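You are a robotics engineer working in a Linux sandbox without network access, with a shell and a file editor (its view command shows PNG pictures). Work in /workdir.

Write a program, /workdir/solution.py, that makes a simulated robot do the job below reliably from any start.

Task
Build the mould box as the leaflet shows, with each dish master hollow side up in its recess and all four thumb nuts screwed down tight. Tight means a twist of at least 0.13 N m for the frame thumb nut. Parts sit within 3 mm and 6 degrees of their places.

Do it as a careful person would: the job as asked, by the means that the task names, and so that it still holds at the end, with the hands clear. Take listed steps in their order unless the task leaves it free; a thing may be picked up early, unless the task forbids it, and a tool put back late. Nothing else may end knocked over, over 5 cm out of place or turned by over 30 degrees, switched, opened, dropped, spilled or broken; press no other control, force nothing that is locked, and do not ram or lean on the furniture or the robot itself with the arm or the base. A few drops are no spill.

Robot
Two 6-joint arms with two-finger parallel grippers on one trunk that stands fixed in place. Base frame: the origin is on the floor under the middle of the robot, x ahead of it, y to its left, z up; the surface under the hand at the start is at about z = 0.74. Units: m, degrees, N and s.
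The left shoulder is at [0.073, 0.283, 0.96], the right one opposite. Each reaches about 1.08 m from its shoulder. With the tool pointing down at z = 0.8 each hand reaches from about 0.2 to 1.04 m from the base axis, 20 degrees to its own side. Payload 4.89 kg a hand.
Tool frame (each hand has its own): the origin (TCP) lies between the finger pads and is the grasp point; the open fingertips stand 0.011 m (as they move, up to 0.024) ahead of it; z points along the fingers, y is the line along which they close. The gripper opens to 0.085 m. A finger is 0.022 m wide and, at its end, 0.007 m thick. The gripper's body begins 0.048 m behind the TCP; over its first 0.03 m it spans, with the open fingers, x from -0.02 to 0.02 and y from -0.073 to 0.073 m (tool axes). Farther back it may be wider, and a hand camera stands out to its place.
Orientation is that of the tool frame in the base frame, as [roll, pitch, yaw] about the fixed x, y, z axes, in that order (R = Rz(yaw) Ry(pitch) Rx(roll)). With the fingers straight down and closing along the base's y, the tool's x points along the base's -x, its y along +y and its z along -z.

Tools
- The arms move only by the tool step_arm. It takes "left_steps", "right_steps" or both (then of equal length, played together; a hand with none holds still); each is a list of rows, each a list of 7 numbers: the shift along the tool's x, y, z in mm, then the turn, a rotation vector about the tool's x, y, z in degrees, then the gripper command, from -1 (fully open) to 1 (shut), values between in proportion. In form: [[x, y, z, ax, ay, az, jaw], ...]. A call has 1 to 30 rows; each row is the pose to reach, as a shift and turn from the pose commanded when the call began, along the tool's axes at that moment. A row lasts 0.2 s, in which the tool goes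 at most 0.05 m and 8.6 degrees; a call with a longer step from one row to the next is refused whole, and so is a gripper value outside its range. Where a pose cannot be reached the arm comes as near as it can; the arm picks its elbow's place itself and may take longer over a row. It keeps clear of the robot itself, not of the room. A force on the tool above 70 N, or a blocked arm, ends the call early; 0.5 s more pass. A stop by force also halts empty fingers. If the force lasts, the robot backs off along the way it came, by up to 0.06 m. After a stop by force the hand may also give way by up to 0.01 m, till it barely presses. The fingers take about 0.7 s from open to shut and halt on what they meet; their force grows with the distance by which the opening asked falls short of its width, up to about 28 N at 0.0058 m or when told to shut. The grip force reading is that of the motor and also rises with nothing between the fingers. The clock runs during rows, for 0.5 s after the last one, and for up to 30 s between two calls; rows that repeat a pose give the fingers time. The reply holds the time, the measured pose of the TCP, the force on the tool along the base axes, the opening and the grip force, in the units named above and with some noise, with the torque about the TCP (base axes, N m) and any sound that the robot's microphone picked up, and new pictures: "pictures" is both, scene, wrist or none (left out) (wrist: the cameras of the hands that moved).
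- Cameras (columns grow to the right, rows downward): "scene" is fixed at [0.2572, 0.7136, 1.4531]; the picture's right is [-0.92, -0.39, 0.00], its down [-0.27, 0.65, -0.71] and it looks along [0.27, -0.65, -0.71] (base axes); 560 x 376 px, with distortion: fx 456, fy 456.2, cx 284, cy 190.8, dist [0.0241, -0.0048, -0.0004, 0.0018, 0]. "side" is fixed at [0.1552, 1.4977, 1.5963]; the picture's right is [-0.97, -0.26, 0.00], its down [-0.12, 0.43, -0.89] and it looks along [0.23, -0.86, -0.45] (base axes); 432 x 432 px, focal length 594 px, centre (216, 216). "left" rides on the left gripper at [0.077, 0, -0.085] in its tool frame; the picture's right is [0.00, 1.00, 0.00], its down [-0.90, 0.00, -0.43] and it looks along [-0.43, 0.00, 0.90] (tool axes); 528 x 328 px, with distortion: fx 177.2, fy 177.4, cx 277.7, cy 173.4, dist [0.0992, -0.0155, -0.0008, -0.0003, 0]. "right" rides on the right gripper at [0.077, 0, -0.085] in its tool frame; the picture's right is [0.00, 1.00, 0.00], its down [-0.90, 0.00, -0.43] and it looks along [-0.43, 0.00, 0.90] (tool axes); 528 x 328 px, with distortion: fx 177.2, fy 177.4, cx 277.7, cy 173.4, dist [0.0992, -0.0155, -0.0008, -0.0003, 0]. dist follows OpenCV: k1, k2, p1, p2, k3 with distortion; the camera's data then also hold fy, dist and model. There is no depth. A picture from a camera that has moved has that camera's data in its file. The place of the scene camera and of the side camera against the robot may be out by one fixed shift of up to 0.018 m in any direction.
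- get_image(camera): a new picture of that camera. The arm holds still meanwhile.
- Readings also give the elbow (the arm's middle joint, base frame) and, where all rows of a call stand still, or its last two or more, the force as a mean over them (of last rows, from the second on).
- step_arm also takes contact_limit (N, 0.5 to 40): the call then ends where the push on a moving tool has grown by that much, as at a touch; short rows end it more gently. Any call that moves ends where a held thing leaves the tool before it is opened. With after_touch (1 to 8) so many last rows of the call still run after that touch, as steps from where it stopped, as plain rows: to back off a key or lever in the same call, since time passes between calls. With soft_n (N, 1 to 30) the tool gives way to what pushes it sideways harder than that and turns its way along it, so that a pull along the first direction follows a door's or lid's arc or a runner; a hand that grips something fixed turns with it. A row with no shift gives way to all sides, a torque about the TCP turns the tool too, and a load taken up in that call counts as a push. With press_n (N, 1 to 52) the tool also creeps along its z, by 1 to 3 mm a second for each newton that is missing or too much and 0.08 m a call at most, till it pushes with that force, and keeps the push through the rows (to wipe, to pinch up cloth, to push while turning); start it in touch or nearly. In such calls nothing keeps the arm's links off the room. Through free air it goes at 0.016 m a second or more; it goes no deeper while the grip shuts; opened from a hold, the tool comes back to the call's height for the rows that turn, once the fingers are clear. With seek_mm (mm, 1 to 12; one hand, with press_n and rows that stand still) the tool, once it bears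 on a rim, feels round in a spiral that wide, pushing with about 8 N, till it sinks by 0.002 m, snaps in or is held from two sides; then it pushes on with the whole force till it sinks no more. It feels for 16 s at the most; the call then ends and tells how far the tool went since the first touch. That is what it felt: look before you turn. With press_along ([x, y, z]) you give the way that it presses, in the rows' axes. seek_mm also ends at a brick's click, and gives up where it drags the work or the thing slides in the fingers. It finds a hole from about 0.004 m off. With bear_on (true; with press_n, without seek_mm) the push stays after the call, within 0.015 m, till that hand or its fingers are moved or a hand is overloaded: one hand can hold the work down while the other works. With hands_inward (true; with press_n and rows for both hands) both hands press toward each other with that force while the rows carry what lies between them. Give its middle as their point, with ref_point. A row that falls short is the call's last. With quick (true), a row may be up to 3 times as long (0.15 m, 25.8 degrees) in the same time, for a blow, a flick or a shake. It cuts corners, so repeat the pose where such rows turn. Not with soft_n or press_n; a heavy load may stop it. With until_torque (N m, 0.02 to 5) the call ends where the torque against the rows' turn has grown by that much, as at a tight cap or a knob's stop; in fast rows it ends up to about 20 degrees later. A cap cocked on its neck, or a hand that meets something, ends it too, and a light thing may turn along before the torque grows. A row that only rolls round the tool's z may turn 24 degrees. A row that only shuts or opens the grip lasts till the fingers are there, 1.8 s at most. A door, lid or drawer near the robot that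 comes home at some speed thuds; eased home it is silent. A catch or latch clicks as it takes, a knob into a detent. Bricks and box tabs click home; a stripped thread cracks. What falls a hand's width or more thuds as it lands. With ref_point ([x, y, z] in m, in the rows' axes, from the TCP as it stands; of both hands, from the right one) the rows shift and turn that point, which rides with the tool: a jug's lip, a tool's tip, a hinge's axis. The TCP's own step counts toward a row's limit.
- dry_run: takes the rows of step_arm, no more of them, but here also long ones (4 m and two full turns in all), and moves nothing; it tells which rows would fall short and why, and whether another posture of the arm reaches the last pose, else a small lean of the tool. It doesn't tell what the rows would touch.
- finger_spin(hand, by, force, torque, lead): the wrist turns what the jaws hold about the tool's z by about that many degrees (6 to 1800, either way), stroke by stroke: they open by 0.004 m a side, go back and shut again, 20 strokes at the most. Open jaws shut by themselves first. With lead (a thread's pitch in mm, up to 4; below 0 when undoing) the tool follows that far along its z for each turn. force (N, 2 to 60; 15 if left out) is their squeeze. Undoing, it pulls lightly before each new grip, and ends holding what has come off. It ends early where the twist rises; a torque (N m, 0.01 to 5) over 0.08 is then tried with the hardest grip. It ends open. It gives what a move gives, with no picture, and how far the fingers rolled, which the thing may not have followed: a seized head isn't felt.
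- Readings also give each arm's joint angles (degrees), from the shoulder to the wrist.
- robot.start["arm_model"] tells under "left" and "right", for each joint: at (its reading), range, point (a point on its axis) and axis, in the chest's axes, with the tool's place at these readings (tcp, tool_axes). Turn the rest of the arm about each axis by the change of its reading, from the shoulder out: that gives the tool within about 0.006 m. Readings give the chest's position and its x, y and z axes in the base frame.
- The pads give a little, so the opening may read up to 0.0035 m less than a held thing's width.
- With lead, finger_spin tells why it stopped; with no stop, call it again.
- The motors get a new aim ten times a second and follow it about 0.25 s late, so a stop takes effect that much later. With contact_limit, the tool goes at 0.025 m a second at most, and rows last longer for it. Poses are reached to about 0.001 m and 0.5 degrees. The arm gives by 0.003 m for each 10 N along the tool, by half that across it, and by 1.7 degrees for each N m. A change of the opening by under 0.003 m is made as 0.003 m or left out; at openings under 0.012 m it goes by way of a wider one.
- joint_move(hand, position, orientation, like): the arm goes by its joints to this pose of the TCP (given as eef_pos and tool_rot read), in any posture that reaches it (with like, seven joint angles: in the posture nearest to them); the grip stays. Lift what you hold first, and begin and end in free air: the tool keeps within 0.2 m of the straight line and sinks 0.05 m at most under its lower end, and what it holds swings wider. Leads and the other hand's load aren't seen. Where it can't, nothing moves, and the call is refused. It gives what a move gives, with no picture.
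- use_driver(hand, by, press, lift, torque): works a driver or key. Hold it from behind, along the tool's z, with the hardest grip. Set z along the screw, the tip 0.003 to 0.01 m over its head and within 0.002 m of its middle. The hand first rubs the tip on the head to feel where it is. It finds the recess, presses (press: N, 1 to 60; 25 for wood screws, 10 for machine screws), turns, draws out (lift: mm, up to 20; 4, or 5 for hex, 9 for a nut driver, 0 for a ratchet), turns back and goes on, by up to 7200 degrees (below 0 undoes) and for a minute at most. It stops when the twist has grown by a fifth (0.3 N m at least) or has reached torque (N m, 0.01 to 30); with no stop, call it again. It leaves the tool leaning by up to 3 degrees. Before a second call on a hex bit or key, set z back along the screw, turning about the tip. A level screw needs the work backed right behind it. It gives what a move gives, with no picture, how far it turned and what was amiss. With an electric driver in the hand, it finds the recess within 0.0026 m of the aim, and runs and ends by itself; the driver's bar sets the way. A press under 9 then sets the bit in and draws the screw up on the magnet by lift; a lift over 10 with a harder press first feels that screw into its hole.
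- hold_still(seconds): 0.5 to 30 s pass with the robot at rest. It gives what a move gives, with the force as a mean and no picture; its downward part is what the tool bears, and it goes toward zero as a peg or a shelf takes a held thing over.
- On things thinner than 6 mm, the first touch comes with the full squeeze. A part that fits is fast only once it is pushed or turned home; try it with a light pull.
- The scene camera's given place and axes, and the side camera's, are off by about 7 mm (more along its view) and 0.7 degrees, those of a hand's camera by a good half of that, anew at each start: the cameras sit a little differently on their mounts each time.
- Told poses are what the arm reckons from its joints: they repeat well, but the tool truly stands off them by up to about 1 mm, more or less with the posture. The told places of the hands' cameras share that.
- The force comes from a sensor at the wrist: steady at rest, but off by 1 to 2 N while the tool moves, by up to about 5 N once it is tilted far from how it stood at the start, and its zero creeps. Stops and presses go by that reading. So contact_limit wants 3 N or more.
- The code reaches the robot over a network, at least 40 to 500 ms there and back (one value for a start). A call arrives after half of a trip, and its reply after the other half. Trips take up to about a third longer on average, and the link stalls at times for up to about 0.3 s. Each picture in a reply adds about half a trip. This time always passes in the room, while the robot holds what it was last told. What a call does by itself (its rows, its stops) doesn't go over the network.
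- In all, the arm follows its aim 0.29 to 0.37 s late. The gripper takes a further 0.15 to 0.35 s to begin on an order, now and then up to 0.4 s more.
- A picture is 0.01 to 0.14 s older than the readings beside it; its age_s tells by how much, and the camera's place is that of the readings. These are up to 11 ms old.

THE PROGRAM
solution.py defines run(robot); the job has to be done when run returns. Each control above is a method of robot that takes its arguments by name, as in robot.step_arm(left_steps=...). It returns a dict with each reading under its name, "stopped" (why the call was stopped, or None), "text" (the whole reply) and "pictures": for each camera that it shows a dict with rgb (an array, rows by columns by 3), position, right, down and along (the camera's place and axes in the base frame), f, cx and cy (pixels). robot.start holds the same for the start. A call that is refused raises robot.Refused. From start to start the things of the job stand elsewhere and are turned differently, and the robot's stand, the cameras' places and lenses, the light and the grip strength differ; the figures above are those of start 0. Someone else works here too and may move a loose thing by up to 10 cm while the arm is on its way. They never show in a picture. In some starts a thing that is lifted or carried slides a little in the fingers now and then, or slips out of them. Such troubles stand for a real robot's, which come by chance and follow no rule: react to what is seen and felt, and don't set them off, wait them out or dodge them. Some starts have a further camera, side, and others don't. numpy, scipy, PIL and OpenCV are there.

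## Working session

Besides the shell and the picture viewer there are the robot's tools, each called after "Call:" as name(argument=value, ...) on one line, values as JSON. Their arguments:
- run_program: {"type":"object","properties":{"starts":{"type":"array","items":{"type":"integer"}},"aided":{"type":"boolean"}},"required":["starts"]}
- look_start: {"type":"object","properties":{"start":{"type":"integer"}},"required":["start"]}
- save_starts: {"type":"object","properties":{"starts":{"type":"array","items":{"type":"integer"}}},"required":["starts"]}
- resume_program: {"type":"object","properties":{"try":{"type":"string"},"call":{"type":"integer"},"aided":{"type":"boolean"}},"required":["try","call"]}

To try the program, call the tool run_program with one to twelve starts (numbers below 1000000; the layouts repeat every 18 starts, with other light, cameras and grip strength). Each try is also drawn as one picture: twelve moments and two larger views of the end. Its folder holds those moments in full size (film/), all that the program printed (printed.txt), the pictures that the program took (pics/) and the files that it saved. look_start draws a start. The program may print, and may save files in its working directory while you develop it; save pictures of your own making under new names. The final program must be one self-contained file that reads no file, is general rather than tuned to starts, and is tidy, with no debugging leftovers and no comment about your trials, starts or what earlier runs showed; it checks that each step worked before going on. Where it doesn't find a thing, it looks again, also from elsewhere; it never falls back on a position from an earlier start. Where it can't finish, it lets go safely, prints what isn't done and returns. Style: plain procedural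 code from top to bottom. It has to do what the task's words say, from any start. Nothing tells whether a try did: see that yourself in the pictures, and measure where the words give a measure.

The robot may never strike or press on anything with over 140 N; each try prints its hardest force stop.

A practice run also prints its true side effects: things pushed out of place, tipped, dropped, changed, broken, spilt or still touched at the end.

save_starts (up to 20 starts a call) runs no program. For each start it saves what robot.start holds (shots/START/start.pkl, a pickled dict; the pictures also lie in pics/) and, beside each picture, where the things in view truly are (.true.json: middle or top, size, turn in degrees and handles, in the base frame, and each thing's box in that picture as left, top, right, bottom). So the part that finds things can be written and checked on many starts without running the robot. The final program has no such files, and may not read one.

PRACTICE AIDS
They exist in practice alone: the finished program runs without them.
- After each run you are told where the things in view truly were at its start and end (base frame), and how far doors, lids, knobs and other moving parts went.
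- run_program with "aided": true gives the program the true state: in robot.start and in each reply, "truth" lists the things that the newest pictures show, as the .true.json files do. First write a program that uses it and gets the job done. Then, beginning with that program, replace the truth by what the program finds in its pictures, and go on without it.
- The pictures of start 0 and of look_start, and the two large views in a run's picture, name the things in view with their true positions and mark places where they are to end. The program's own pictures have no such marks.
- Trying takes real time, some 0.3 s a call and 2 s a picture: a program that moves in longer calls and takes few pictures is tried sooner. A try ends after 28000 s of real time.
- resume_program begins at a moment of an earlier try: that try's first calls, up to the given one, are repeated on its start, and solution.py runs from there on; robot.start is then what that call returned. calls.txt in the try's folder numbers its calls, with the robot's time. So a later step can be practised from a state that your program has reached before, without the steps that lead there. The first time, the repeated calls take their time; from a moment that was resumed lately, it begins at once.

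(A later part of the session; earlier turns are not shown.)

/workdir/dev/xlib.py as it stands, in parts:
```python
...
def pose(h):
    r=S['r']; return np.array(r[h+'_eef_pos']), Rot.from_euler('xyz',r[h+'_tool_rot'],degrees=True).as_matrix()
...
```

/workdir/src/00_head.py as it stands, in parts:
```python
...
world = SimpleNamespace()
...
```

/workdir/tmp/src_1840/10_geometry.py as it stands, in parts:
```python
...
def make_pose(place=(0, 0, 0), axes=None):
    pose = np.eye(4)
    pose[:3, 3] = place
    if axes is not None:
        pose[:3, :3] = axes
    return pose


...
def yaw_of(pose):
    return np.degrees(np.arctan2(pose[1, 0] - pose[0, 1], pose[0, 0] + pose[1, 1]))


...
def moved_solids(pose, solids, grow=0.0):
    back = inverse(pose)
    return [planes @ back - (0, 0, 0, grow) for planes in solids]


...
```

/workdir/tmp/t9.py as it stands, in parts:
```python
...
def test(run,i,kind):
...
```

```bash
cd /workdir && cat src/70_plan.py src/80_handle.py
```

```text
# ---------------------------------------------------------------- choosing a hand and a grasp

def pinches_of(kind):
    """Where the fingers may close on a part: (spot, heading, width, how far the tips reach past the spot, cost)."""
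    sides = SHAPES[kind].sides
    headings = np.arange(0, 360, max(360 / sides, 15)) + 90
    if kind == "triangular dish":
        return [(spin((0, 0, heading)) @ (0, 7, z), heading + turn, 42, 3, abs(z)) for heading in headings for turn in (0, 180) for z in (0, 4, -4)]
    if "dish" in kind:
        width = {4: 40, 6: 44}.get(sides, 46)
        return [((0, 0, z), heading, width, 3, abs(z)) for heading in headings for z in (0, 4, -4)]
    if kind == "post":
        return [((0, 0, z), heading, 26, reach, 8 - reach) for heading in headings for z in (12, -12) for reach in (8, 0)]
    if kind == "nut":
        return [(spin((0, 0, heading)) @ (x, 0, 0), heading, 22, reach, 3 * (3 - reach) + 2 * abs(x))
                for heading in headings for reach in (3, 1, -1) for x in (0, 4, -4)]
    if kind == "frame":
        return [(spin((0, 0, heading)) @ (x, 88, 0), heading + turn, 24, reach, abs(x) / 5 + 3 * (11 - reach))
                for heading in headings for turn in (0, 180) for x in (0, 30, -30) for reach in (11, 2.5)]
    return [((-side * x, 0, 15), 90 - 90 * side, 6, 8, 60 * (x != 21)) for side in (1, -1) for x in (21, 55, -21, -55)]


@cache
def grasps_of(kind):
    grasps = []
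    for spot, heading, width, reach, cost in pinches_of(kind):
        for lean in np.arange(-30, 31, 15) if kind in PANELS else np.arange(-180, 180, 15):
            depth = reach + 4 * abs(np.sin(np.radians(lean))) * (kind != "nut")
            pose = backed(pointing_down(spot, heading, lean), fingertip(width) - depth)
            grasps.append(SimpleNamespace(pose=pose, width=width, cost=cost, straight=lean % 180 == 0))
    return grasps


def grasps_across(kind):
    """The grasps across the width of a panel that lies on its face."""
    grasps, edges = [], SHAPES[kind].edges
    for x in np.outer((1, -1), {"wall": (0, 25, 50), "orange divider": (22, 50), "teal divider": (0, 35, 62)}[kind]).flat:
        heights = edges[abs(edges[:, 0] - x) < 11, 2]
        width, spot = np.ptp(heights), (x, 0, (heights.min() + heights.max()) / 2)
        for face, heading, reach in product((90, -90), (0, 180), (8, 4, 1.5)):
            pose = make_pose(spot, spin((face, 0, 0))) @ backed(pointing_down((0, 0, 0), heading), fingertip(width) - reach)
            grasps.append(SimpleNamespace(pose=pose, width=width, cost=2 * (8 - reach) + abs(abs(x) - 35) / 5))
    return grasps


def strain(hand, poses):
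    """How awkward tool poses are for an arm; infinite where it is no use trying."""
    wrist = poses[..., :3, 3] - 220 * poses[..., :3, 2]
    radius = np.hypot(wrist[..., 0] - 60, wrist[..., 1] - 420 * SIDE[hand])
    lean = np.degrees(np.arccos(np.clip(-poses[..., 2, 2], -1, 1)))
    turn = abs(np.degrees(np.arctan2(-poses[..., 1, 0] - poses[..., 0, 1], poses[..., 1, 1] - poses[..., 0, 0])))
    cost = lean + np.maximum(radius - 760, 0) / 4 + np.maximum(320 - radius, 0) / 4 + turn / 15 + np.maximum(turn - 100, 0) / 2
    across = -SIDE[hand] * wrist[..., 1]
    cost += np.clip(260 - wrist[..., 0], 0, 30) * abs(poses[..., 0, 1]) + np.maximum(across - 240, 0) / 3
    return np.where((lean < 62) & (turn < 140) & (radius < 900) & (radius > 258) & (across < 350), cost, np.inf)


def room_for(pose, opening, but=None):
    """The gripper's least distance from the table, the leaflet and the things about it."""
    corners = carry(pose, np.vstack(gripper_pieces(opening)))
    room = min(corners[:, 2].min() - TABLE, clearance(corners, [leaflet()]) + 20)
    for thing in neighbours(pose[:3, 3], 130, but):
        points = carry(inverse(pose) @ thing.pose, thing.shape.edges[:, :3])
        room = min(room, clearance(corners, moved_solids(thing.pose, thing.shape.solids)),
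                   clearance(points[points[:, 2] < 40], gripper_solids(round(opening))))
    return room


def crowding(room):
    return np.inf if room < 0.8 else 25 * max(0, 1 / room - 1 / 7)


def approach_of(thing, grasp):
    """The opening with which to come down on a part, and how tight it is there."""
    pose = thing.pose @ grasp.pose
    shut = room_for(pose, grasp.width, thing)
    return min((crowding(min(shut, room_for(pose, grasp.width + spare, thing))) + 2 * (16 - spare), grasp.width + spare) for spare in (16, 11, 7))


def plan_move(thing, goals, grasps, hands):
    """The best way to take a part to one of the goals, each a pose and a cost; None if there is no way."""
    poses, queue = np.array([grasp.pose for grasp in grasps]), []
    targets = [(goal, turn, cost) for goal, cost in goals for turn in same_looking(thing.kind)]
    for hand in hands:
        first = strain(hand, thing.pose @ poses) + [grasp.cost for grasp in grasps] + 3 * (hand in world.parked)
        for mishap in world.mishaps:
            first += 25 * (abs(thing.pose @ poses - mishap)[:, :3] * (30, 30, 30, 1) < 5).all((1, 2))
        for number, (goal, turn, cost) in enumerate(targets):
            costs = first + 1.5 * strain(hand, goal @ turn @ poses) + cost
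            queue += [(costs[which], False, hand, which, number) for which in np.flatnonzero(np.isfinite(costs))]
    heapq.heapify(queue)
    approaches, releases, refused = {}, {}, {hand: [] for hand in hands}
    while queue:
        cost, checked, hand, which, number = heapq.heappop(queue)
        if len(refused[hand]) > 40:
            continue
        grasp, goal = grasps[which], targets[number][0] @ targets[number][1]
        pick, place = thing.pose @ grasp.pose, goal @ grasp.pose
        key = place.round(1).tobytes()
        if not checked:
            if which not in approaches:
                approaches[which] = approach_of(thing, grasp)
            if key not in releases and np.isfinite(approaches[which][0]):
                releases[key] = crowding(min(room_for(place, grasp.width + spare, thing) for spare in (0, 8)))
            if np.isfinite(approaches[which][0]) and np.isfinite(releases[key]):
                heapq.heappush(queue, (cost + approaches[which][0] + releases[key], True, hand, which, number))
        elif not any(np.linalg.norm(difference(pose, bad)) < 12 for bad in refused[hand] for pose in (pick, place)):
            use(hand)
            way_in = overhead(world.aim[hand], backed(pick, 70)) + [pick]
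            if not in_reach(hand, way_in):
                refused[hand].append(pick)
            elif not in_reach(hand, way_in + overhead(pick, place)):
                refused[hand].append(place)
            else:
                return SimpleNamespace(hand=hand, grasp=grasp, opening=approaches[which][1], goal=goal, target=targets[number], cost=cost)
    return None


def free_spots(half_length, size):
    """The three best spots on the mat, within both arms' reach, for a thing that long along x and that thick: (cost, pose)."""
    core, spots = [(x, 0, z) for x in np.linspace(-half_length, half_length, 9) for z in (7, 16)], []
    for x, y, yaw in product(range(-130, 131, 20), range(-180, 361, 20), (0, 90) if half_length else (0,)):
        spot = world.mat.pose @ flat(x, y, 0, yaw)
        near = [other for other in neighbours(spot[:3, 3], 90 + half_length) if other.kind != "mat"]
        room = clearance(carry(spot, core), [planes for other in near for planes in moved_solids(other.pose, other.shape.solids)]) - size
        cost = max(strain(hand, pointing_down(spot[:3, 3])) for hand in HANDS) + 2 * max(0, 50 - room)
        if room > 15 and np.isfinite(cost) and abs(x) + half_length * (yaw == 0) < 165:
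            spots.append((cost + abs(y) / 40, spot))
    return sorted(spots, key=lambda pair: pair[0])[:9:4]


def resting_places(kind, pose):
    """Where a part may stand upright, or on its side if it has to be turned over: (pose, cost).
    A squat part may also be let go leaning, as it rights itself."""
    shape, goals = SHAPES[kind], []
    size = np.linalg.norm(shape.corners[:, :2], axis=1).max()
    if kind in PANELS:
        return [(raised(spot, -shape.corners[:, 2].min()), cost) for cost, spot in free_spots(size, 3)]
    spots = free_spots(0, size)
    for tilt in [90] if shape.hollow and tilt_of(pose) > 110 else [0] if kind in ("post", "frame") else [0, 40]:
        lies = make_pose(axes=spin((0, tilt, 0)))
        yaws = np.arange(0, 360 if tilt else max(360 / shape.sides, 30), 30)
        goals += [(spot @ flat(0, 0, -carry(lies, shape.corners)[:, 2].min(), yaw) @ lies, cost + tilt) for cost, spot in spots for yaw in yaws]
    return goals


# ---------------------------------------------------------------- picking up and setting down

FIRM, LOOSE = (1.5, 0.4, 0.05, 0.05, 0.05, 0.2), (3, 0.4, 3, 0.2, 6, 0.3)


def refit(thing, views):
    """Measures a loose thing anew. Tells whether it is still there."""
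    shape, others = thing.shape, screens_at(thing.pose[:3, 3], thing)
    if thing.kind in SMALL_PARTS:
        pose, mark = find_coloured(views, shape, thing.pose[:3, 3], others)
    else:
        guesses = [thing.pose @ flat(x, y) for x in (0, -4, 4, -8, 8) for y in (0, -3, 3)]
        fits = [fit(views, shape, guess, (3, 3, 0.03, 0.02, 0.02, 1), (4, 3, 2, 1.5), others) for guess in guesses]
        pose, mark = max(fits, key=lambda pair: sum(agreement(view, shape, pair[0], others) for view in views))
    note("refit", thing, pose, mark)
    if mark < 0.4 or np.linalg.norm(pose[:3, 3] - thing.pose[:3, 3]) > 30 or (thing.kind in SMALL_PARTS and not stands_free(shape, pose, others)):
        return False
    thing.pose = min((pose @ turn for turn in same_looking(thing.kind)), key=lambda way: np.linalg.norm(difference(way, thing.pose)[3:]))
    return True


def standoff(pose):
    """The pose backed off till the fingertips are above anything that may stand on the table."""
    return backed(pose, max(40, (MAT + 85 - pose[2, 3]) / -pose[2, 2]))


def side_view(hand, thing, pose):
    """A second view of a thing, from well beside the one that the given tool pose has."""
    eye, place = (pose @ world.mount[hand])[:3, 3], (max(thing.pose[0, 3], NEAREST), thing.pose[1, 3], ABOVE_ALL + 25)
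    stations = [pointing_down(place, heading) for heading in range(-90, 91, 30)]
    return view_from(hand, min(stations, key=lambda station: strain(hand, station) + crowding(room_for(station, OPEN) - 10)
                               - min(np.linalg.norm((station @ world.mount[hand])[:2, 3] - eye[:2]), 120) / 3))


def pick_up(thing, goals, grasps, hands=HANDS):
    """Takes a part so that it can go to one of the goals. Gives the plan, or None if there is no way."""
    plan = plan_move(thing, goals, grasps, hands)
    if plan is None:
        return None
    hand = plan.hand
    world.opening[hand] = OPEN
    views = [side_view(hand, thing, standoff(thing.pose @ plan.grasp.pose))]
    for _ in range(3):
        over = standoff(thing.pose @ plan.grasp.pose)
        views.append(view_from(hand, over))
        if not refit(thing, views[:1] + views[-1:]):
            lose(thing)
            raise Trouble(f"the {thing.kind} is not where it was")
        notice(views, thing)
        plan = plan_move(thing, goals, grasps, [hand])
        if plan is None:
            return None
        if np.linalg.norm(difference(standoff(thing.pose @ plan.grasp.pose), over)) < 35:
            break
    grip = thing.pose @ plan.grasp.pose
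    move(hand, standoff(grip), pace=12, opening=plan.opening, rest=3)
    if not steer(hand, backed(grip, 25), grip, pace=5, contact_limit=6):
        move(hand, standoff(grip), pace=15)
        world.mishaps.append(grip)
        raise Trouble(f"the fingers met something on the way to the {thing.kind}")
    plan.kind, plan.shape, plan.source = thing.kind, thing.shape, thing.pose
    close_on(plan, thing.pose)
    forget(thing)
    move(hand, raised(world.aim[hand], 20), pace=7)
    return plan


def view_in_hand(hand):
    """The hand's view, and the same in the tool's own frame."""
    view = look(hand)
    return view, SimpleNamespace(**{**vars(view), "tool": np.eye(4)})


def close_on(plan, pose):
    """Grips the part that has this pose, and notes how it looks in the fingers."""
    hand, centred = plan.hand, inverse(plan.grasp.pose)
    move(hand, opening=0)
    if abs(opening_of(hand) - plan.grasp.width + 0.5) > 3:
        note("missed", plan)
        world.mishaps.append(world.aim[hand])
        let_go(hand, plan.opening)
        raise Trouble(f"the grip missed the {plan.kind}")
    guess = nudged(centred, difference(inverse(tool(hand)) @ pose, centred) * (1, 0, 1, 0, 1, 0))
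    inside = view_in_hand(hand)[1]
    plan.held = plan.gripped = fit([inside], plan.shape, guess, FIRM, (3, 2, 1.5))[0]
    plan.seeming = fit([inside], plan.shape, plan.held, LOOSE, (2, 1.5))[0]
    note("gripped", plan, guess, agreement(inside, plan.shape, plan.held))
    world.holding[hand] = plan


def let_go(hand, opening):
    world.holding.pop(hand, None)
    move(hand, opening=opening)
    move(hand, backed(world.aim[hand], 30), pace=8)
    move(hand, standoff(world.aim[hand]), pace=20, rest=1)


def measure_hold(plan):
    """Finds how the part sits in the fingers: as it was gripped, unless it now looks otherwise. Gives the view.
    A panel is seen edge-on, so only touch can tell that it has slid."""
    view, inside = view_in_hand(plan.hand)
    if plan.kind not in PANELS:
        slides = [make_pose((x, 0, z), spin((0, turn, 0))) @ plan.seeming for x in (0, -4, 4) for z in (0, 5, 10) for turn in (0, -7, 7)]
        fits = [fit([inside], plan.shape, guess, LOOSE, (4, 3, 2, 1.5))[0] for guess in slides]
        seeming = max(fits, key=lambda pose: agreement(inside, plan.shape, pose))
        change, gain = difference(seeming, plan.seeming), agreement(inside, plan.shape, seeming) - agreement(inside, plan.shape, plan.seeming)
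        if gain > 0.12 and np.linalg.norm(change[[0, 2, 4]]) > 2:
            note("slid", plan, change, gain)
            plan.gripped, plan.seeming = nudged(plan.gripped, change), seeming
    plan.held = fit([inside], plan.shape, plan.gripped, FIRM, (2, 1.5))[0]
    note("hold", plan)
    return view


def set_down(plan, goal):
    """Lowers a part at the goal till it touches, lets it go, and sees how it has come to rest."""
    hand = plan.hand
    travel(hand, raised(goal @ inverse(plan.held), 30))
    measure_hold(plan)
    steer(hand, raised(goal @ inverse(plan.held), 15), raised(goal @ inverse(plan.held), -80), pace=4, contact_limit=3)
    thing = add_thing(plan.kind, raised(tool(hand) @ plan.held, goal[2, 3] - (tool(hand) @ plan.held)[2, 3]))
    let_go(hand, plan.grasp.width + 14)
    move(hand, opening=OPEN)
    if not refit(thing, [look(hand), side_view(hand, thing, world.aim[hand])]):
        lose(thing)


def put_aside(plan):
    """Sets the held part down on a free spot, or else where it came from."""
    hand, back = plan.hand, inverse(plan.held)
    goals = [(goal @ turn, cost) for goal, cost in resting_places(plan.kind, tool(hand) @ plan.held) for turn in same_looking(plan.kind)]
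    goals.sort(key=lambda pair: pair[1] + strain(hand, pair[0] @ back))
    fitting = (goal for goal, _ in goals[:40] if strain(hand, goal @ back) < np.inf and room_for(goal @ back, plan.grasp.width + 14) > 1
               and in_reach(hand, overhead(world.aim[hand], goal @ back)))
    set_down(plan, next(fitting, plan.source))


def meeting_place(giver):
    """Where a panel changes hands: its face toward the one hand, its top toward the other."""
    return make_pose((480, 0, TABLE + 210), spin((45 * SIDE[giver], 0, 0)))


def hand_over(plan):
    """The other hand takes a panel that is held across its width by its faces, and stands it up."""
    giver, taker = plan.hand, other_than(plan.hand)
    travel(giver, plan.goal @ inverse(plan.held))
    panel = tool(giver) @ plan.held
    pinches = [turn @ backed(pointing_down((x, 0, 15)), fingertip(6) - 8) for turn in same_looking(plan.kind) for x in range(-60, 61, 5)]
    pinch = min((pinch for pinch in pinches if abs(pinch[0, 3] - plan.grasp.pose[0, 3]) > 54),
                key=lambda pinch: strain(taker, panel @ pinch) + abs(pinch[0, 3]))
    taken = SimpleNamespace(**{**vars(plan), "hand": taker, "opening": 40, "grasp": SimpleNamespace(pose=pinch, width=6)})
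    world.parked.discard(taker)
    move(taker, backed(panel @ pinch, 60), opening=taken.opening, rest=1)
    if not steer(taker, panel @ pinch, pace=5, contact_limit=5):
        let_go(taker, taken.opening)
        use(giver)
        raise Trouble(f"the other hand does not get to the {plan.kind}")
    close_on(taken, panel)
    let_go(giver, OPEN - 10)
    use(taker)
    put_aside(taken)
```

```bash
cd /workdir && cat src/85_build.py src/90_job.py; cat dev/log.py dev/forcedrop.py dev/nospin.py dev/sum.sh dev/build.sh
```

```text
# ---------------------------------------------------------------- building in

SEARCH = at_height(np.array([(0, 0), (0, 0.9), (0, -0.9), (1.1, 0.6), (-1.1, -0.6), (1.1, -0.6), (-1.1, 0.6)]), 0)
TIGHT = 0.2


def built_shape():
    """The base together with what has been built onto it."""
    parts = [(np.eye(4), world.base.shape)] + [(thing.seat, thing.shape) for thing in world.things if thing.seat is not None]
    return make_shape(np.vstack([moved_edges(seat, shape.edges) for seat, shape in parts]),
                      [planes for seat, shape in parts for planes in moved_solids(seat, shape.solids)], world.base.shape.corners, 1)


def measure_base(views, others=(), slack=(2, 2, 0.1, 0.03, 0.03, 0.3)):
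    """The base's pose as these views show it."""
    loose = [planes for thing in neighbours(world.base.pose[:3, 3], 50) if thing.seat is None and thing.kind in SMALL_PARTS
             for planes in moved_solids(thing.pose, thing.shape.solids)]
    base, backing = fit(views, built_shape(), world.base.pose, slack, (4, 3, 2, 1.5), loose + list(others))
    note("base", base, backing)
    if backing < 0.4:
        world.base_lost = True
        raise Trouble("the base is not where it was")
    return base


def book_base(pose):
    world.base.pose, world.base_lost = pose, False
    for thing in world.things:
        if thing.seat is not None:
            thing.pose = pose @ thing.seat


def find_base_again():
    middle, shape = world.base.pose[:2, 3], built_shape()
    views = views_round_base("left", world.base.pose)[:3]
    found = find_flat(views, SHAPES["base"], BASE_TOP, (10, 10, 3, 1, 1, 3), (), middle - 130, middle + 130)[0]
    guesses = [world.base.pose] + [found @ flat(yaw=yaw) for yaw in (0, 90, 180, 270)]
    pose, backing = best_fit(views, shape, guesses, (5, 5, 3, 1, 1, 3))
    if backing > 0.4:
        book_base(pose)


def line_up(plan, seat):
    """Looks at the part and the base together. Gives the tool pose that puts the part on its seat."""
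    view = measure_hold(plan)
    return measure_base([view], moved_solids(view.tool @ plan.held, plan.shape.solids, 1.5)) @ seat @ inverse(plan.held)


def hover_over(plan, seat, entry):
    """Brings the part to just above the height at which it enters. Gives the tool pose that puts it on its seat,
    or None if it meets something on the way."""
    travel(plan.hand, raised(world.base.pose @ seat @ inverse(plan.held), entry + 25))
    if steer(plan.hand, raised(line_up(plan, seat), entry + 4), pace=5, rest=1, contact_limit=5):
        return line_up(plan, seat)
    note("met", plan)
    return None


def seated(left, entry):
    return left < min(entry / 2, 4)


def slide_home(plan, goal, entry):
    """Lowers the part, giving way to whatever pushes it sideways. Where one end of a wall catches on its post,
    the wall is shifted toward the other. Gives how far above its seat the part stays."""
    hand, left = plan.hand, entry + 3
    steer(hand, raised(goal, left), pace=8, contact_limit=5)
    free = felt_by(hand)
    for _ in range(9):
        entering = plan.kind == "wall" and left > entry - 8
        steer(hand, raised(goal, left - 6 if entering else -4), pace=3, contact_limit=5)
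        move(hand, raised(world.aim[hand], -2.5))
        push = felt_by(hand) - free
        left, sideways = tool(hand)[2, 3] - goal[2, 3], np.linalg.norm(push[:2])
        lever = push[3:] @ tool(hand)[:3, 1] / max(push[2], 1) - plan.held[0, 3]
        note("insert", plan, left, push[:3], lever)
        shift = np.r_[push[:2] / max(5, sideways), 0] * (sideways > 1.2)
        goal = shifted(goal, shift)
        if entering and push[2] > 2.5 and abs(lever) > 45 and left > entry - 8:
            goal, left = shifted(goal, -0.6 * np.sign(lever) * goal[:3, 0]), entry + 3
            move(hand, raised(world.aim[hand], 7), pace=4)
            steer(hand, raised(goal, left))
            continue
        move(hand, shifted(world.aim[hand], shift + UP * np.clip(push[2] / 3.3, 0, 2.5)))
        if push[2] > 3.5 and (sideways < 1.2 or seated(left, entry)):
            break
    return left


def record_seated(plan, seat):
    """Looks at the part that has just been let go, and books it as built in if it sits on its seat."""
    thing = add_thing(plan.kind, world.base.pose @ seat)
    move(plan.hand, opening=OPEN)
    views = [look(plan.hand)]
    views.append(side_view(plan.hand, thing, world.aim[plan.hand]))
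    base = measure_base(views, moved_solids(thing.pose, plan.shape.solids, 1.5), (2, 2, 2, 0.3, 0.3, 0.3))
    others, guesses = screens_at(thing.pose[:3, 3], thing), [raised(base @ seat, height) for height in (0, 4, 8)]
    pose, backing = fit(views, plan.shape, base @ seat, (2, 2, 0.1, 0.1, 0.1, 3), (3, 2, 1.5), others)
    elsewhere = best_fit(views, plan.shape, guesses, (2, 2, 2, 2, 2, 3), (4, 3, 2, 1.5), others)
    note("seated", plan, backing, elsewhere[1], difference(elsewhere[0], pose))
    if elsewhere[1] > backing + 0.1:
        pose, backing = elsewhere
    off = difference(inverse(base) @ pose, seat)
    note("placed", plan, off, backing)
    if backing < 0.5 or np.linalg.norm(off[:2]) > 2.5 or off[2] > 3.5 or np.linalg.norm(off[3:5]) > 4:
        thing.pose = pose
        raise Trouble(f"the {plan.kind} does not sit as it should")
    thing.seat = nudged(seat, off * (1, 1, 0, 0, 0, 1))
    book_base(nudged(world.base.pose, difference(base, world.base.pose) * (0.5, 0.5, 0, 0, 0, 0.5)))


def build_in(plan, seat, entry):
    """Sets the held part on its seat. Where it stays on the rim, it is tried a little to the side."""
    hand = plan.hand
    for shift in SEARCH[:3] if plan.kind in PANELS else SEARCH:
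        goal = hover_over(plan, seat, entry)
        left = entry + 25 if goal is None else slide_home(plan, shifted(goal, plan.goal[:3, :3] @ shift), entry)
        if seated(left, entry) or (plan.kind == "post" and left < entry - 25):
            let_go(hand, plan.grasp.width + 8)
            return record_seated(plan, seat)
        move(hand, raised(world.aim[hand], max(entry - left, 0) + 12), pace=8, rest=1)
        if plan.kind in PANELS and abs(left - entry) > 2:
            break
    raise Trouble(f"the {plan.kind} does not go in")


def start_thread(plan, seat, entry):
    """Sets the nut on its stud and turns it till a light pull shows that the thread has taken. Gives its seated pose."""
    hand = plan.hand
    for shift in SEARCH:
        goal = hover_over(plan, seat, entry)
        if goal is None:
            break
        free, goal = felt_by(hand), shifted(goal, shift)
        steer(hand, raised(goal, entry + 2), raised(goal, -1), pace=2, contact_limit=3)
        note("touch", plan, tool(hand)[2, 3] - goal[2, 3])
        start, nut = raised(world.aim[hand], -1), goal @ plan.held
        stud = make_pose(nut[:3, 3], world.base.pose[:3, :3])
        move(hand, *(stud @ flat(0, 0, -turn / 360, -turn) @ inverse(stud) @ start for turn in range(0, 89, 8)))
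        note("turned", plan, tool(hand)[2, 3] - goal[2, 3])
        move(hand, raised(world.aim[hand], 3))
        pull = free[2] - felt_by(hand)[2]
        note("pull", plan, pull, tool(hand)[2, 3] - goal[2, 3])
        if pull > 1.8:
            move(hand, raised(world.aim[hand], -pull / 3))
            return stud
        move(hand, raised(world.aim[hand], 10))
    raise Trouble("the nut does not take its thread")


def spin_down(hand, nut):
    """Turns a nut, stroke by stroke, with the camera on the robot's side. Gives the angle till it was tight, else 0."""
    tilt = spin(np.degrees(np.cross(UP, world.base.pose[:3, 2])))
    start, turned = backed(make_pose(nut[:3, 3], tilt @ pointing_down((0, 0, 0), 75)[:3, :3]), fingertip(22) - 2.5), 0
    move(hand, raised(world.aim[hand], 14), pace=8)
    move(hand, raised(start, 20))
    for _ in range(20):
        move(hand, start, pace=6, turn_pace=23)
        reply = command("finger_spin", hand=hand, by=150, force=15, torque=TIGHT, lead=1.0)
        world.aim[hand], world.opening[hand] = tool(hand), opening_of(hand)
        turned += reply["fingers rolled"]
        if reply["stopped"]:
            note("spun", SimpleNamespace(hand=hand), turned, difference(tool(hand), start)[:3])
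            return turned if "twist" in reply["stopped"] else 0
    return 0


def screw_on(plan, seat, entry):
    nut = start_thread(plan, seat, entry)
    del world.holding[plan.hand]
    move(plan.hand, opening=38)
    turned = spin_down(plan.hand, nut)
    let_go(plan.hand, 36)
    record_seated(plan, seat)
    if turned < 1000:
        raise Trouble("the nut does not run down")


# ---------------------------------------------------------------- the job

# The leaflet's steps: the part, how high above its seat it begins to enter, and its seats on the base.
STEPS = (
    ("round dish", 5, [flat(-40, 40, 7)]),
    ("hexagonal dish", 5, [flat(40, 40, 7)]),
    ("square dish", 5, [flat(-40, -40, 7)]),
    ("triangular dish", 5, [flat(46.5, -42, 7)]),
    ("orange divider", 6, [flat(0, 0, 17)]),
    ("teal divider", 40, [flat(0, 0, 17, 90)]),
    ("post", 68, [flat(STUD * x, STUD * y, 23) for x, y in CORNERS]),
    ("wall", 50, [flat(yaw=yaw) @ flat(0, STUD, 25) for yaw in (0, 90, 180, 270)]),
    ("frame", 14, [flat(0, 0, 54)]),
    ("nut", 6, [flat(STUD * x, STUD * y, 64) for x, y in CORNERS]),
)


def free_seats(kind, seats):
    taken = [thing.seat[:2, 3] for thing in things_of(kind) if thing.seat is not None]
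    return [seat for seat in seats if all(np.linalg.norm(seat[:2, 3] - place) > 20 for place in taken)]


def loose_parts(kind):
    return [thing for thing in things_of(kind) if thing.seat is None]


def leaning(thing):
    return min(tilt_of(thing.pose @ turn) for turn in same_looking(thing.kind))


def awkwardness(thing):
    """Parts that stand upright, high and near are taken first; those that gave no grasp before, last."""
    snags = sum(np.linalg.norm(place - thing.pose[:3, 3]) < 20 for place in world.snags)
    return thing.pose[0, 3] / 100 + leaning(thing) - thing.pose[2, 3] / 5 + 200 * snags


def fetch_and_fit(kind, entry, seats):
    """Builds one part of this kind in; or, where no grasp serves for that, first sets it upright on a free spot."""
    if not loose_parts(kind):
        search(kind)
    if not loose_parts(kind):
        raise Trouble(f"no {kind} is found")
    thing = min(loose_parts(kind), key=awkwardness)
    grasps = [grasp for grasp in grasps_of(kind) if grasp.straight or kind != "nut"]
    if plan := leaning(thing) < 30 and pick_up(thing, [(world.base.pose @ seat, 0) for seat in seats], grasps):
        note("plan", plan)
        return (screw_on if kind == "nut" else build_in)(plan, inverse(world.base.pose) @ plan.goal, entry)
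    if plan := pick_up(thing, resting_places(kind, thing.pose), grasps_of(kind)):
        note("relay", plan)
        return set_down(plan, plan.goal)
    for hand in sorted(HANDS, key=lambda hand: -SIDE[hand] * thing.pose[1, 3]):
        if plan := kind in PANELS and pick_up(thing, [(meeting_place(hand), 0)], grasps_across(kind), [hand]):
            note("relay", plan)
            return hand_over(plan)
    world.snags.append(thing.pose[:3, 3])
    lose(thing)
    raise Trouble(f"the {kind} cannot be gripped where it lies")


def tidy_up():
    """After a mishap: frees the hands, and looks for what has fallen or moved."""
    while world.holding:
        put_aside(next(iter(world.holding.values())))
    if world.base_lost:
        find_base_again()
    if world.lost_at is not None:
        place, world.lost_at = world.lost_at, None
        look_about(place)


def build():
    for kind, entry, seats in STEPS:
        for _ in range(2 * len(seats) + 8):
            if free_seats(kind, seats):
                try:
                    tidy_up()
                    fetch_and_fit(kind, entry, free_seats(kind, seats))
                except Trouble as trouble:
                    note("trouble", trouble)
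        if free_seats(kind, seats):
            raise Trouble(f"the {kind} could not be built in")


def wake(robot):
    world.robot, world.now = robot, dict(robot.start)
    world.aim = {hand: tool(hand) for hand in HANDS}
    world.opening, world.doubt = dict.fromkeys(HANDS, OPEN), dict.fromkeys(HANDS, 8.0)
    world.mount = {hand: told_mount(hand, robot.start["pictures"][hand]) for hand in HANDS}
    world.things, world.parked, world.holding = [], set(), {}
    world.mishaps, world.snags, world.lost_at, world.base_lost = [], [], None, False


def run(robot):
    wake(robot)
    try:
        survey()
        build()
        print("The mould box is built.")
    except Trouble as trouble:
        print(f"Stopped: {trouble}.")
    for hand in HANDS:
        park(hand)


import pickle, time, traceback
np.set_printoptions(precision=1, suppress=True, linewidth=200)
LOG, OUT = [], open("notes.txt", "w")
CALLS = [0]
def say(*a): print("%5.0f #%d" % (world.now["t"], CALLS[0]), *[("%.2f" % x if isinstance(x, float) else x) for x in a], file=OUT, flush=True)
_look = look
def look(hand):
    v = _look(hand); CALLS[0] += 0; v.truth = world.now.get("truth"); v.t = world.now["t"]; v.mount = world.mount[hand]
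    LOG.append(SimpleNamespace(**{**vars(v), "rgb": np.uint8(v.rgb), "hsv": None, "masks": {}})); return v
_command = command
def command(control, **a):
    r = _command(control, **a); CALLS[0] += 1
    if r.get("stopped") and "as much as was asked" not in r["stopped"]: say("   stop:", str(r["stopped"])[:200])
    for k in r:
        if "sound" in k or "heard" in k or "reach" in k: say("   ", k, str(r[k])[:150])
    return r
_in_reach = in_reach
def in_reach(*a):
    CALLS[0] += 1; return _in_reach(*a)
STATES = {}
_fetch = fetch_and_fit
def snapshot():
    STATES[CALLS[0]] = (dict(world.mount), [(t.kind, t.pose, t.seat) for t in world.things], set(world.parked), dict(world.aim), dict(world.opening))
def fetch_and_fit(kind, *a):
    snapshot(); say("STEP", kind); return _fetch(kind, *a)
def note(what, plan, *a):
    if what == "trouble": return say("TROUBLE", plan)
    if what == "fallen": return
    if what == "about":
        LOG[-4].about = (plan, [(t.kind, t.pose, t.seat) for t in world.things]); return say("  ABOUT", len(LOG) - 4, plan)
    if what == "found": return say("  FOUND", plan, None if a[0] is None else (a[0][:3, 3], "tilt %.0f" % tilt_of(a[0])), a[1])
    if what == "refit": return say("  refit", plan.kind, "view", len(LOG) - 1, a[0][:3, 3], "tilt %.0f" % tilt_of(a[0]), "moved", (a[0] - plan.pose)[:3, 3], a[1])
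    if what == "base":
        LOG[-1].base = plan; return say("    base", difference(plan, world.base.pose), a[0])
    h = plan.hand
    if what in ("plan", "relay"):
        say(what, plan.kind, h, "cost %.0f" % plan.cost, "open", plan.opening, "width %.1f" % opening_of(h), "heading %.0f lean %.0f" % (heading_of(tool(h)), lean_of(tool(h))), "-> heading %.0f" % heading_of(plan.goal @ plan.grasp.pose), plan.goal[:3, 3])
    elif what == "gripped":
        LOG[-1].gripped, LOG[-1].held, LOG[-1].kind, LOG[-1].seeming = a[0], plan.held, plan.kind, plan.seeming
        say("  gripped", len(LOG) - 1, difference(plan.held, a[0])[:3], "seeming", difference(plan.seeming, plan.held)[[0, 2, 4]], a[1])
    elif what == "hold":
        LOG[-1].gripped, LOG[-1].held, LOG[-1].kind, LOG[-1].seeming = plan.gripped, plan.held, plan.kind, plan.seeming
        say("  hold", len(LOG) - 1, difference(plan.held, plan.gripped)[:3])
    else:
        say(" ", what, *a, force_on(h), "w %.1f" % opening_of(h))
def dump(name="log.pkl"):
    pickle.dump((LOG, world.mount, [(t.kind, t.pose, t.seat) for t in world.things]), open(name, "wb")); pickle.dump(STATES, open("states.pkl", "wb"))
_run = run
_search = search
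def run(robot):
    try: _run(robot)
    except Exception: say(traceback.format_exc()); raise
    finally: dump()
def search(kind):
    world.searches = getattr(world, "searches", 0) + 1
    if world.searches > 1: raise RuntimeError("too many searches")
    say("SEARCH"); _search(kind)

DROPS = {"orange divider": 1, "teal divider": 1, "wall": 3, "frame": 1}
_hover = hover_over
def hover_over(plan, seat, entry):
    if DROPS.get(plan.kind, 0) > 0 and not getattr(world, "dropped", None) == (plan.kind, len(loose_parts(plan.kind))):
        if not hasattr(world, "rng"): world.rng = np.random.default_rng(int(abs(world.base.pose[0, 3])) + SEED)
        DROPS[plan.kind] -= 1; hand = plan.hand; world.dropped = (plan.kind, len(loose_parts(plan.kind)))
        goal = raised(plan.goal @ inverse(plan.held), entry + 25)
        rows = rows_along(world.aim[hand], overhead(world.aim[hand], goal, [carry(plan.held, plan.shape.corners)]), 35, 8.2)
        i = int(world.rng.integers(2, 13))
        move(hand, *rows[:i], pace=36)
        del world.holding[hand]
        move(hand, opening=plan.grasp.width + 5)
        world.lost_at = tool(hand)[:3, 3]
        say("DROP", plan.kind, i, len(rows), world.lost_at)
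        raise Trouble("dropped on purpose")
    return _hover(plan, seat, entry)
SEED = 0
STEPS = STEPS[:-1]
def screw_on(plan, seat, entry):
    nut = start_thread(plan, seat, entry)
    let_go(plan.hand, 38); add_thing("nut", world.base.pose @ seat).seat = seat
#!/bin/bash
# short summary of runs: troubles, relay\|FOUND\|DROPs, slides, retries
for r in "$@"; do echo "== $r  $(tail -1 $r/notes.txt | cut -c1-12) inserts $(grep -c insert $r/notes.txt) grips $(grep -c gripped $r/notes.txt) $(cat $r/printed.txt | tail -1 | cut -c1-80)"; grep "TROUBLE\|slid\|relay\|FOUND\|DROP\|stop:\|heard\|SEARCH\|met\|missed\|Error" $r/notes.txt | cut -c1-150 | uniq | head -${N:-14}; done
#!/bin/bash
# usage: build.sh [extra files]  -> solution.py
cd /workdir; cat src/*.py "$@" > solution.py; python3 -m py_compile solution.py
```

```bash
cd /workdir && tail -25 runs/023_start14/notes.txt | cut -c1-200; cat tmp/t8.py | head -40; cat tmp/t9.py; cat tmp/w4.py; cat dev/off.py | head -60
```

```text
 1188 #674     base [-0.2  0.3  0.7  0.2  0.2 -0. ] 0.76
 1188 #674   seated 0.85 0.89 [-0.  -0.4 -0.5 -1.   0.  -0. ] [0.5 0.1 0.4] w 85.2
 1188 #674   placed [-0.4  0.7 -0.  -0.  -0.1  0.1] 0.85 [0.5 0.1 0.4] w 85.2
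 1188 #674 STEP wall
 1188 #674 Traceback (most recent call last):
  File "solution.py", line 1724, in run
    try: _run(robot)
         ~~~~^^^^^^^
  File "solution.py", line 1666, in run
    build()
    ~~~~~^^
  File "solution.py", line 1646, in build
    fetch_and_fit(kind, entry, free_seats(kind, seats))
    ~~~~~~~~~~~~~^^^^^^^^^^^^^^^^^^^^^^^^^^^^^^^^^^^^^^
  File "solution.py", line 1698, in fetch_and_fit
    snapshot(); say("STEP", kind); return _fetch(kind, *a)
                                          ~~~~~~^^^^^^^^^^
  File "solution.py", line 1609, in fetch_and_fit
    search(kind)
    ~~~~~~^^^^^^
  File "solution.py", line 1729, in search
    if world.searches > 1: raise RuntimeError("too many searches")
                           ^^^^^^^^^^^^^^^^^^^^^^^^^^^^^^^^^^^^^^^
RuntimeError: too many searches

exec(open('/workdir/dev/off.py').read())
def load(run,i):
    L,M,TH=pickle.load(open('/workdir/runs/'+run+'/log.pkl','rb'))
    world.mount=M; world.doubt={h:2.0 for h in HANDS}; world.things=[]; world.holding={}
    for k,p,st in L[i].about[1]:
        t=add_thing(k,p); t.seat=st
        if k in('base','mat','rack'): setattr(world,k,t)
    return wake(L[i:i+4])
if __name__=='__main__':
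    ims=[]
    for run,i in (('022_start14',62),('022_start15',55)):
        V=load(run,i)
        for v in V: v.strays=stray_edges(v)
        lines=stray_lines(V)
        row=[]
        for v in V[1:3]:
            im=np.uint8(v.rgb).copy()
            for k,l in enumerate(lines):
                a,b=project(v,carry(l,[(-30,0,0),(30,0,0)])); cv2.line(im,np.int32(a),np.int32(b),(255,0,255),1)
            row.append(im)
        row.append(np.uint8(np.dstack([np.linalg.norm(V[2].strays,axis=2).clip(0,1)*255]*3)))
        ims.append(np.hstack(row))
        print([tuple(int(x) for x in l[:3,3]) for l in lines])
    cv2.imwrite('/workdir/tmp/a.png',np.vstack(ims)[...,::-1])
exec(open('/workdir/tmp/t8.py').read().split("if __name__")[0])
def test(run,i,kind):
    global note
    V=load(run,i); N=[]
    note=lambda w,p,a,l,b: N.append((round(float(a*b[0]**.5),2),round(float(a),2),round(float(l[0]),2),p[:3,3]))
    t0=time.time(); pose,b=find_fallen(V,kind); dt=time.time()-t0
    T=[1000*np.array(t['centre']) for t in truth_of(V) if NAME.get(t['name'])==kind]
    if pose is None: return print(run,i,kind,None)
    e=min((pose[:3,3]-c for c in T),key=np.linalg.norm) if T else None
    N.sort(key=lambda n:-n[0])
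    print(run,i,kind,e,'tilt %.0f'%tilt_of(pose),'%.0fs'%dt,N[0][:3],[n[:3] for n in N if np.linalg.norm(n[3]-pose[:3,3])>8][:1],flush=True)
if __name__=='__main__':
    for i in (62,66,70,74,78,82): test('022_start14',i,'orange divider')
    for i in (55,59): test('022_start15',i,'orange divider')
exec(open('dev/off.py').read())
run=sys.argv[1]
V,world.mount,TH=pickle.load(open(run+'/log.pkl','rb')); world.doubt={h:2.0 for h in HANDS}
ims=[np.uint8(V[int(i)].rgb) for i in sys.argv[2:]]
from PIL import Image
ims=[cv2.resize(i,None,fx=1.4,fy=1.4,interpolation=cv2.INTER_CUBIC) for i in ims]
if len(ims)%2: ims.append(0*ims[0])
Image.fromarray(np.vstack([np.hstack(ims[k:k+2]) for k in range(0,len(ims),2)])).save('tmp/a.png')
import glob,sys,pickle,time,os
sys.path.insert(0,'/workdir/dev')
from geo import save,mont
exec(''.join(open(f).read() for f in sorted(glob.glob('/workdir/src/*.py'))))
np.set_printoptions(precision=1,suppress=True,linewidth=220)
STARTS=[1,2,3,5,6,8,9,11,15,16,17]
def dataset(s,cal=True):
    V,M=pickle.load(open(f'/workdir/runs/{"006" if s==17 else "007"}_start{s}/log.pkl','rb'))
    for v in V: v.rgb=np.float32(v.rgb); v.hsv=balanced(v.rgb); v.masks={}
    world.mount=dict(M); world.doubt={h:8.0 for h in HANDS}
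    if cal: world.mount,world.base=pickle.load(open(f'/workdir/tmp/cal_{s}.pkl','rb')); world.doubt={h:2.0 for h in HANDS}
    T={}
    for v in V:
        for t in v.truth: T[t['name'],tuple(np.round(t['centre'],3))]=t
    return V,list(T.values())
def overlay(view,items,scale=3,margin=12,others=(),crop=True):
    im=cv2.resize(np.uint8(view.rgb),None,fx=scale,fy=scale,interpolation=cv2.INTER_CUBIC); al=[]
    for shape,pose in items:
        idx,px,ac,alone=visible_edges(view,shape,pose,others); q=(px+.5)*scale-.5; al.append(q)
        for (u,v),a in zip(q,alone): cv2.circle(im,(int(u*16),int(v*16)),11,(255,255,255) if a else (255,0,255),-1,cv2.LINE_AA,4)
    q=np.vstack(al) if al else []
    if crop and len(q):
        a=np.maximum(q.min(0)-margin*scale,0).astype(int); b=(q.max(0)+margin*scale).astype(int); im=im[a[1]:b[1],a[0]:b[0]]
    return im
NAME={'round dish master':'round dish','hexagonal dish master':'hexagonal dish','square dish master':'square dish','triangular dish master':'triangular dish','grooved corner post':'post','wall panel':'wall','top frame':'frame','orange divider':'orange divider','teal divider':'teal divider','mould box base':'base'}
def wake(V):
    for v in V: v.rgb=np.float32(v.rgb); v.hsv=balanced(v.rgb); v.masks={}
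    return V
def truth_of(V):
    T={}
    for v in V:
        for t in v.truth or []: T[t['name'],tuple(np.round(t['centre'],3))]=t
    return list(T.values())
def note(*a): pass
def state(run,call=None):
    S=pickle.load(open(run+'/states.pkl','rb'))
    M,TH,parked,aim,op=S[call if call is not None else max(S)]
    world.mount=M; world.things=[]; world.parked=parked; world.mishaps=[]; world.snags=[]; world.holding={}; world.aim=aim; world.opening=op; world.doubt={h:2.0 for h in HANDS}
    for k,p,s in TH:
        t=add_thing(k,p); t.seat=s
        if k in('base','mat','rack'): setattr(world,k,t)
```

```bash
cd /workdir && grep -n ABOUT runs/023_start14/notes.txt; i=$(grep ABOUT runs/023_start14/notes.txt | tail -1 | awk '{print $4}'); python3 tmp/w4.py runs/023_start14 $i $((i+1)) $((i+2)) $((i+3))
```

```text
3:  410 #234   ABOUT 0 [ 482.9 -206.   748.3]
30:  571 #321   ABOUT 21 [549.3 -67.6 914.2]
103:  905 #514   ABOUT 63 [ 561.1 -187.4  915.4]
125: 1014 #575   ABOUT 77 [ 598.8 -242.4  915.4]
147: 1120 #636   ABOUT 91 [645.7 -14.4 916.6]
```

View /workdir/tmp/a.png

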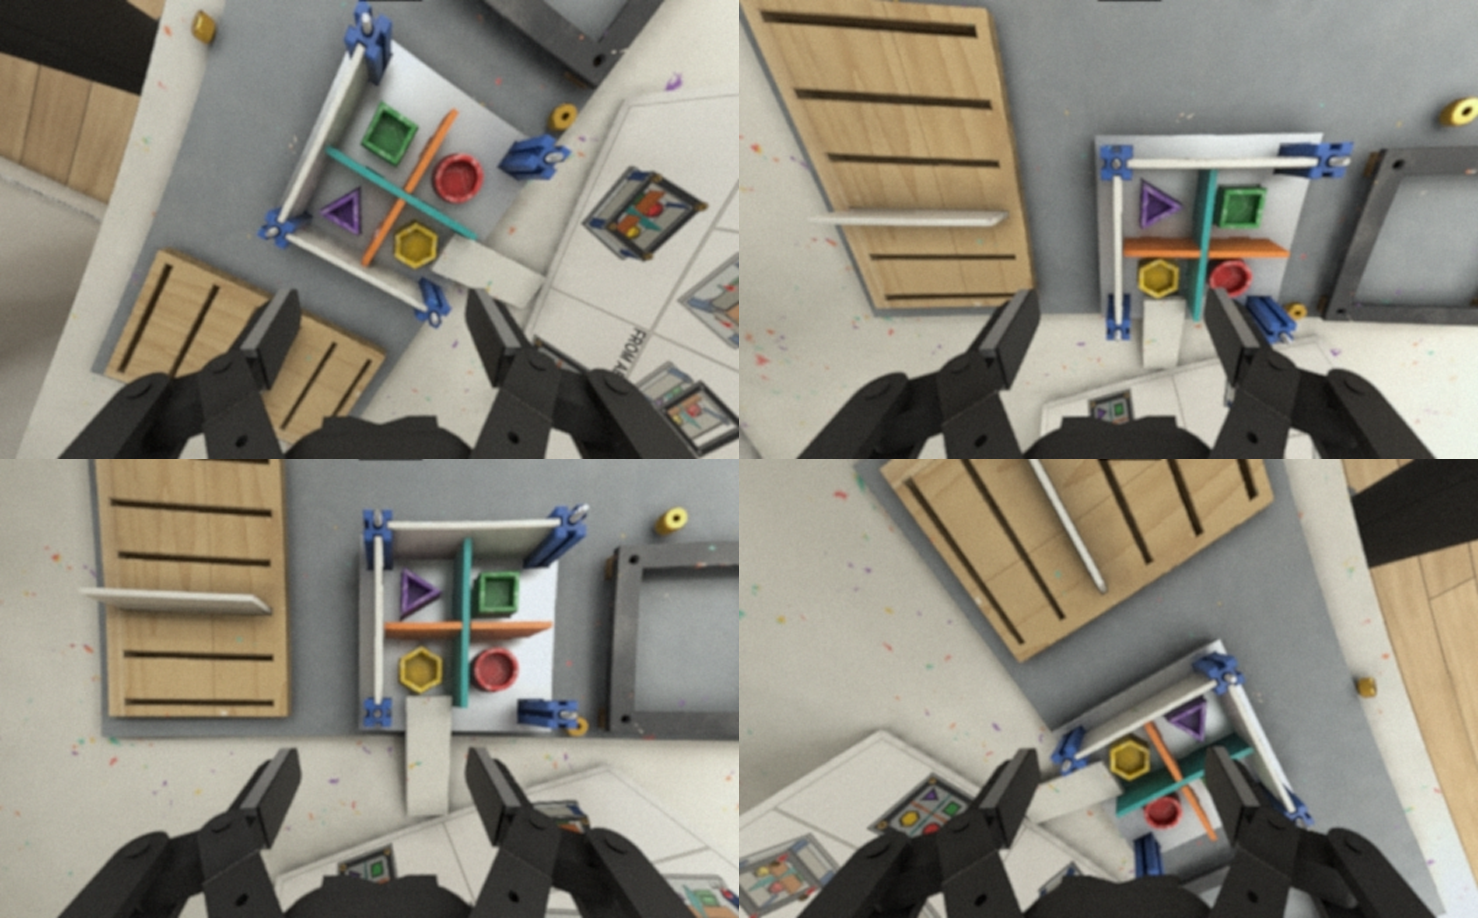

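```bash
cd /workdir; cat > tmp/t10.py <<'E'
exec(open('/workdir/tmp/t9.py').read().split("if __name__")[0])
_l=leaflet
for d in (0,60,120):
    leaflet=lambda: moved_solids(make_pose(world.mat.pose[:3,0]*d),[_l()])[0]
    print(d); test('023_start14',91,'wall')
print(world.mat.pose[:3,3],yaw_of(world.mat.pose))
E
python3 tmp/t10.py
```

```text
  File "/workdir/tmp/t10.py", line 1, in <module>
    exec(open('/workdir/tmp/t9.py').read().split("if __name__")[0])
    ~~~~^^^^^^^^^^^^^^^^^^^^^^^^^^^^^^^^^^^^^^^^^^^^^^^^^^^^^^^^^^^
  File "<string>", line 1
    exec(open('/workdir/tmp/t8.py').read().split("
                                                 ^
SyntaxError: unterminated string literal (detected at line 1)
```

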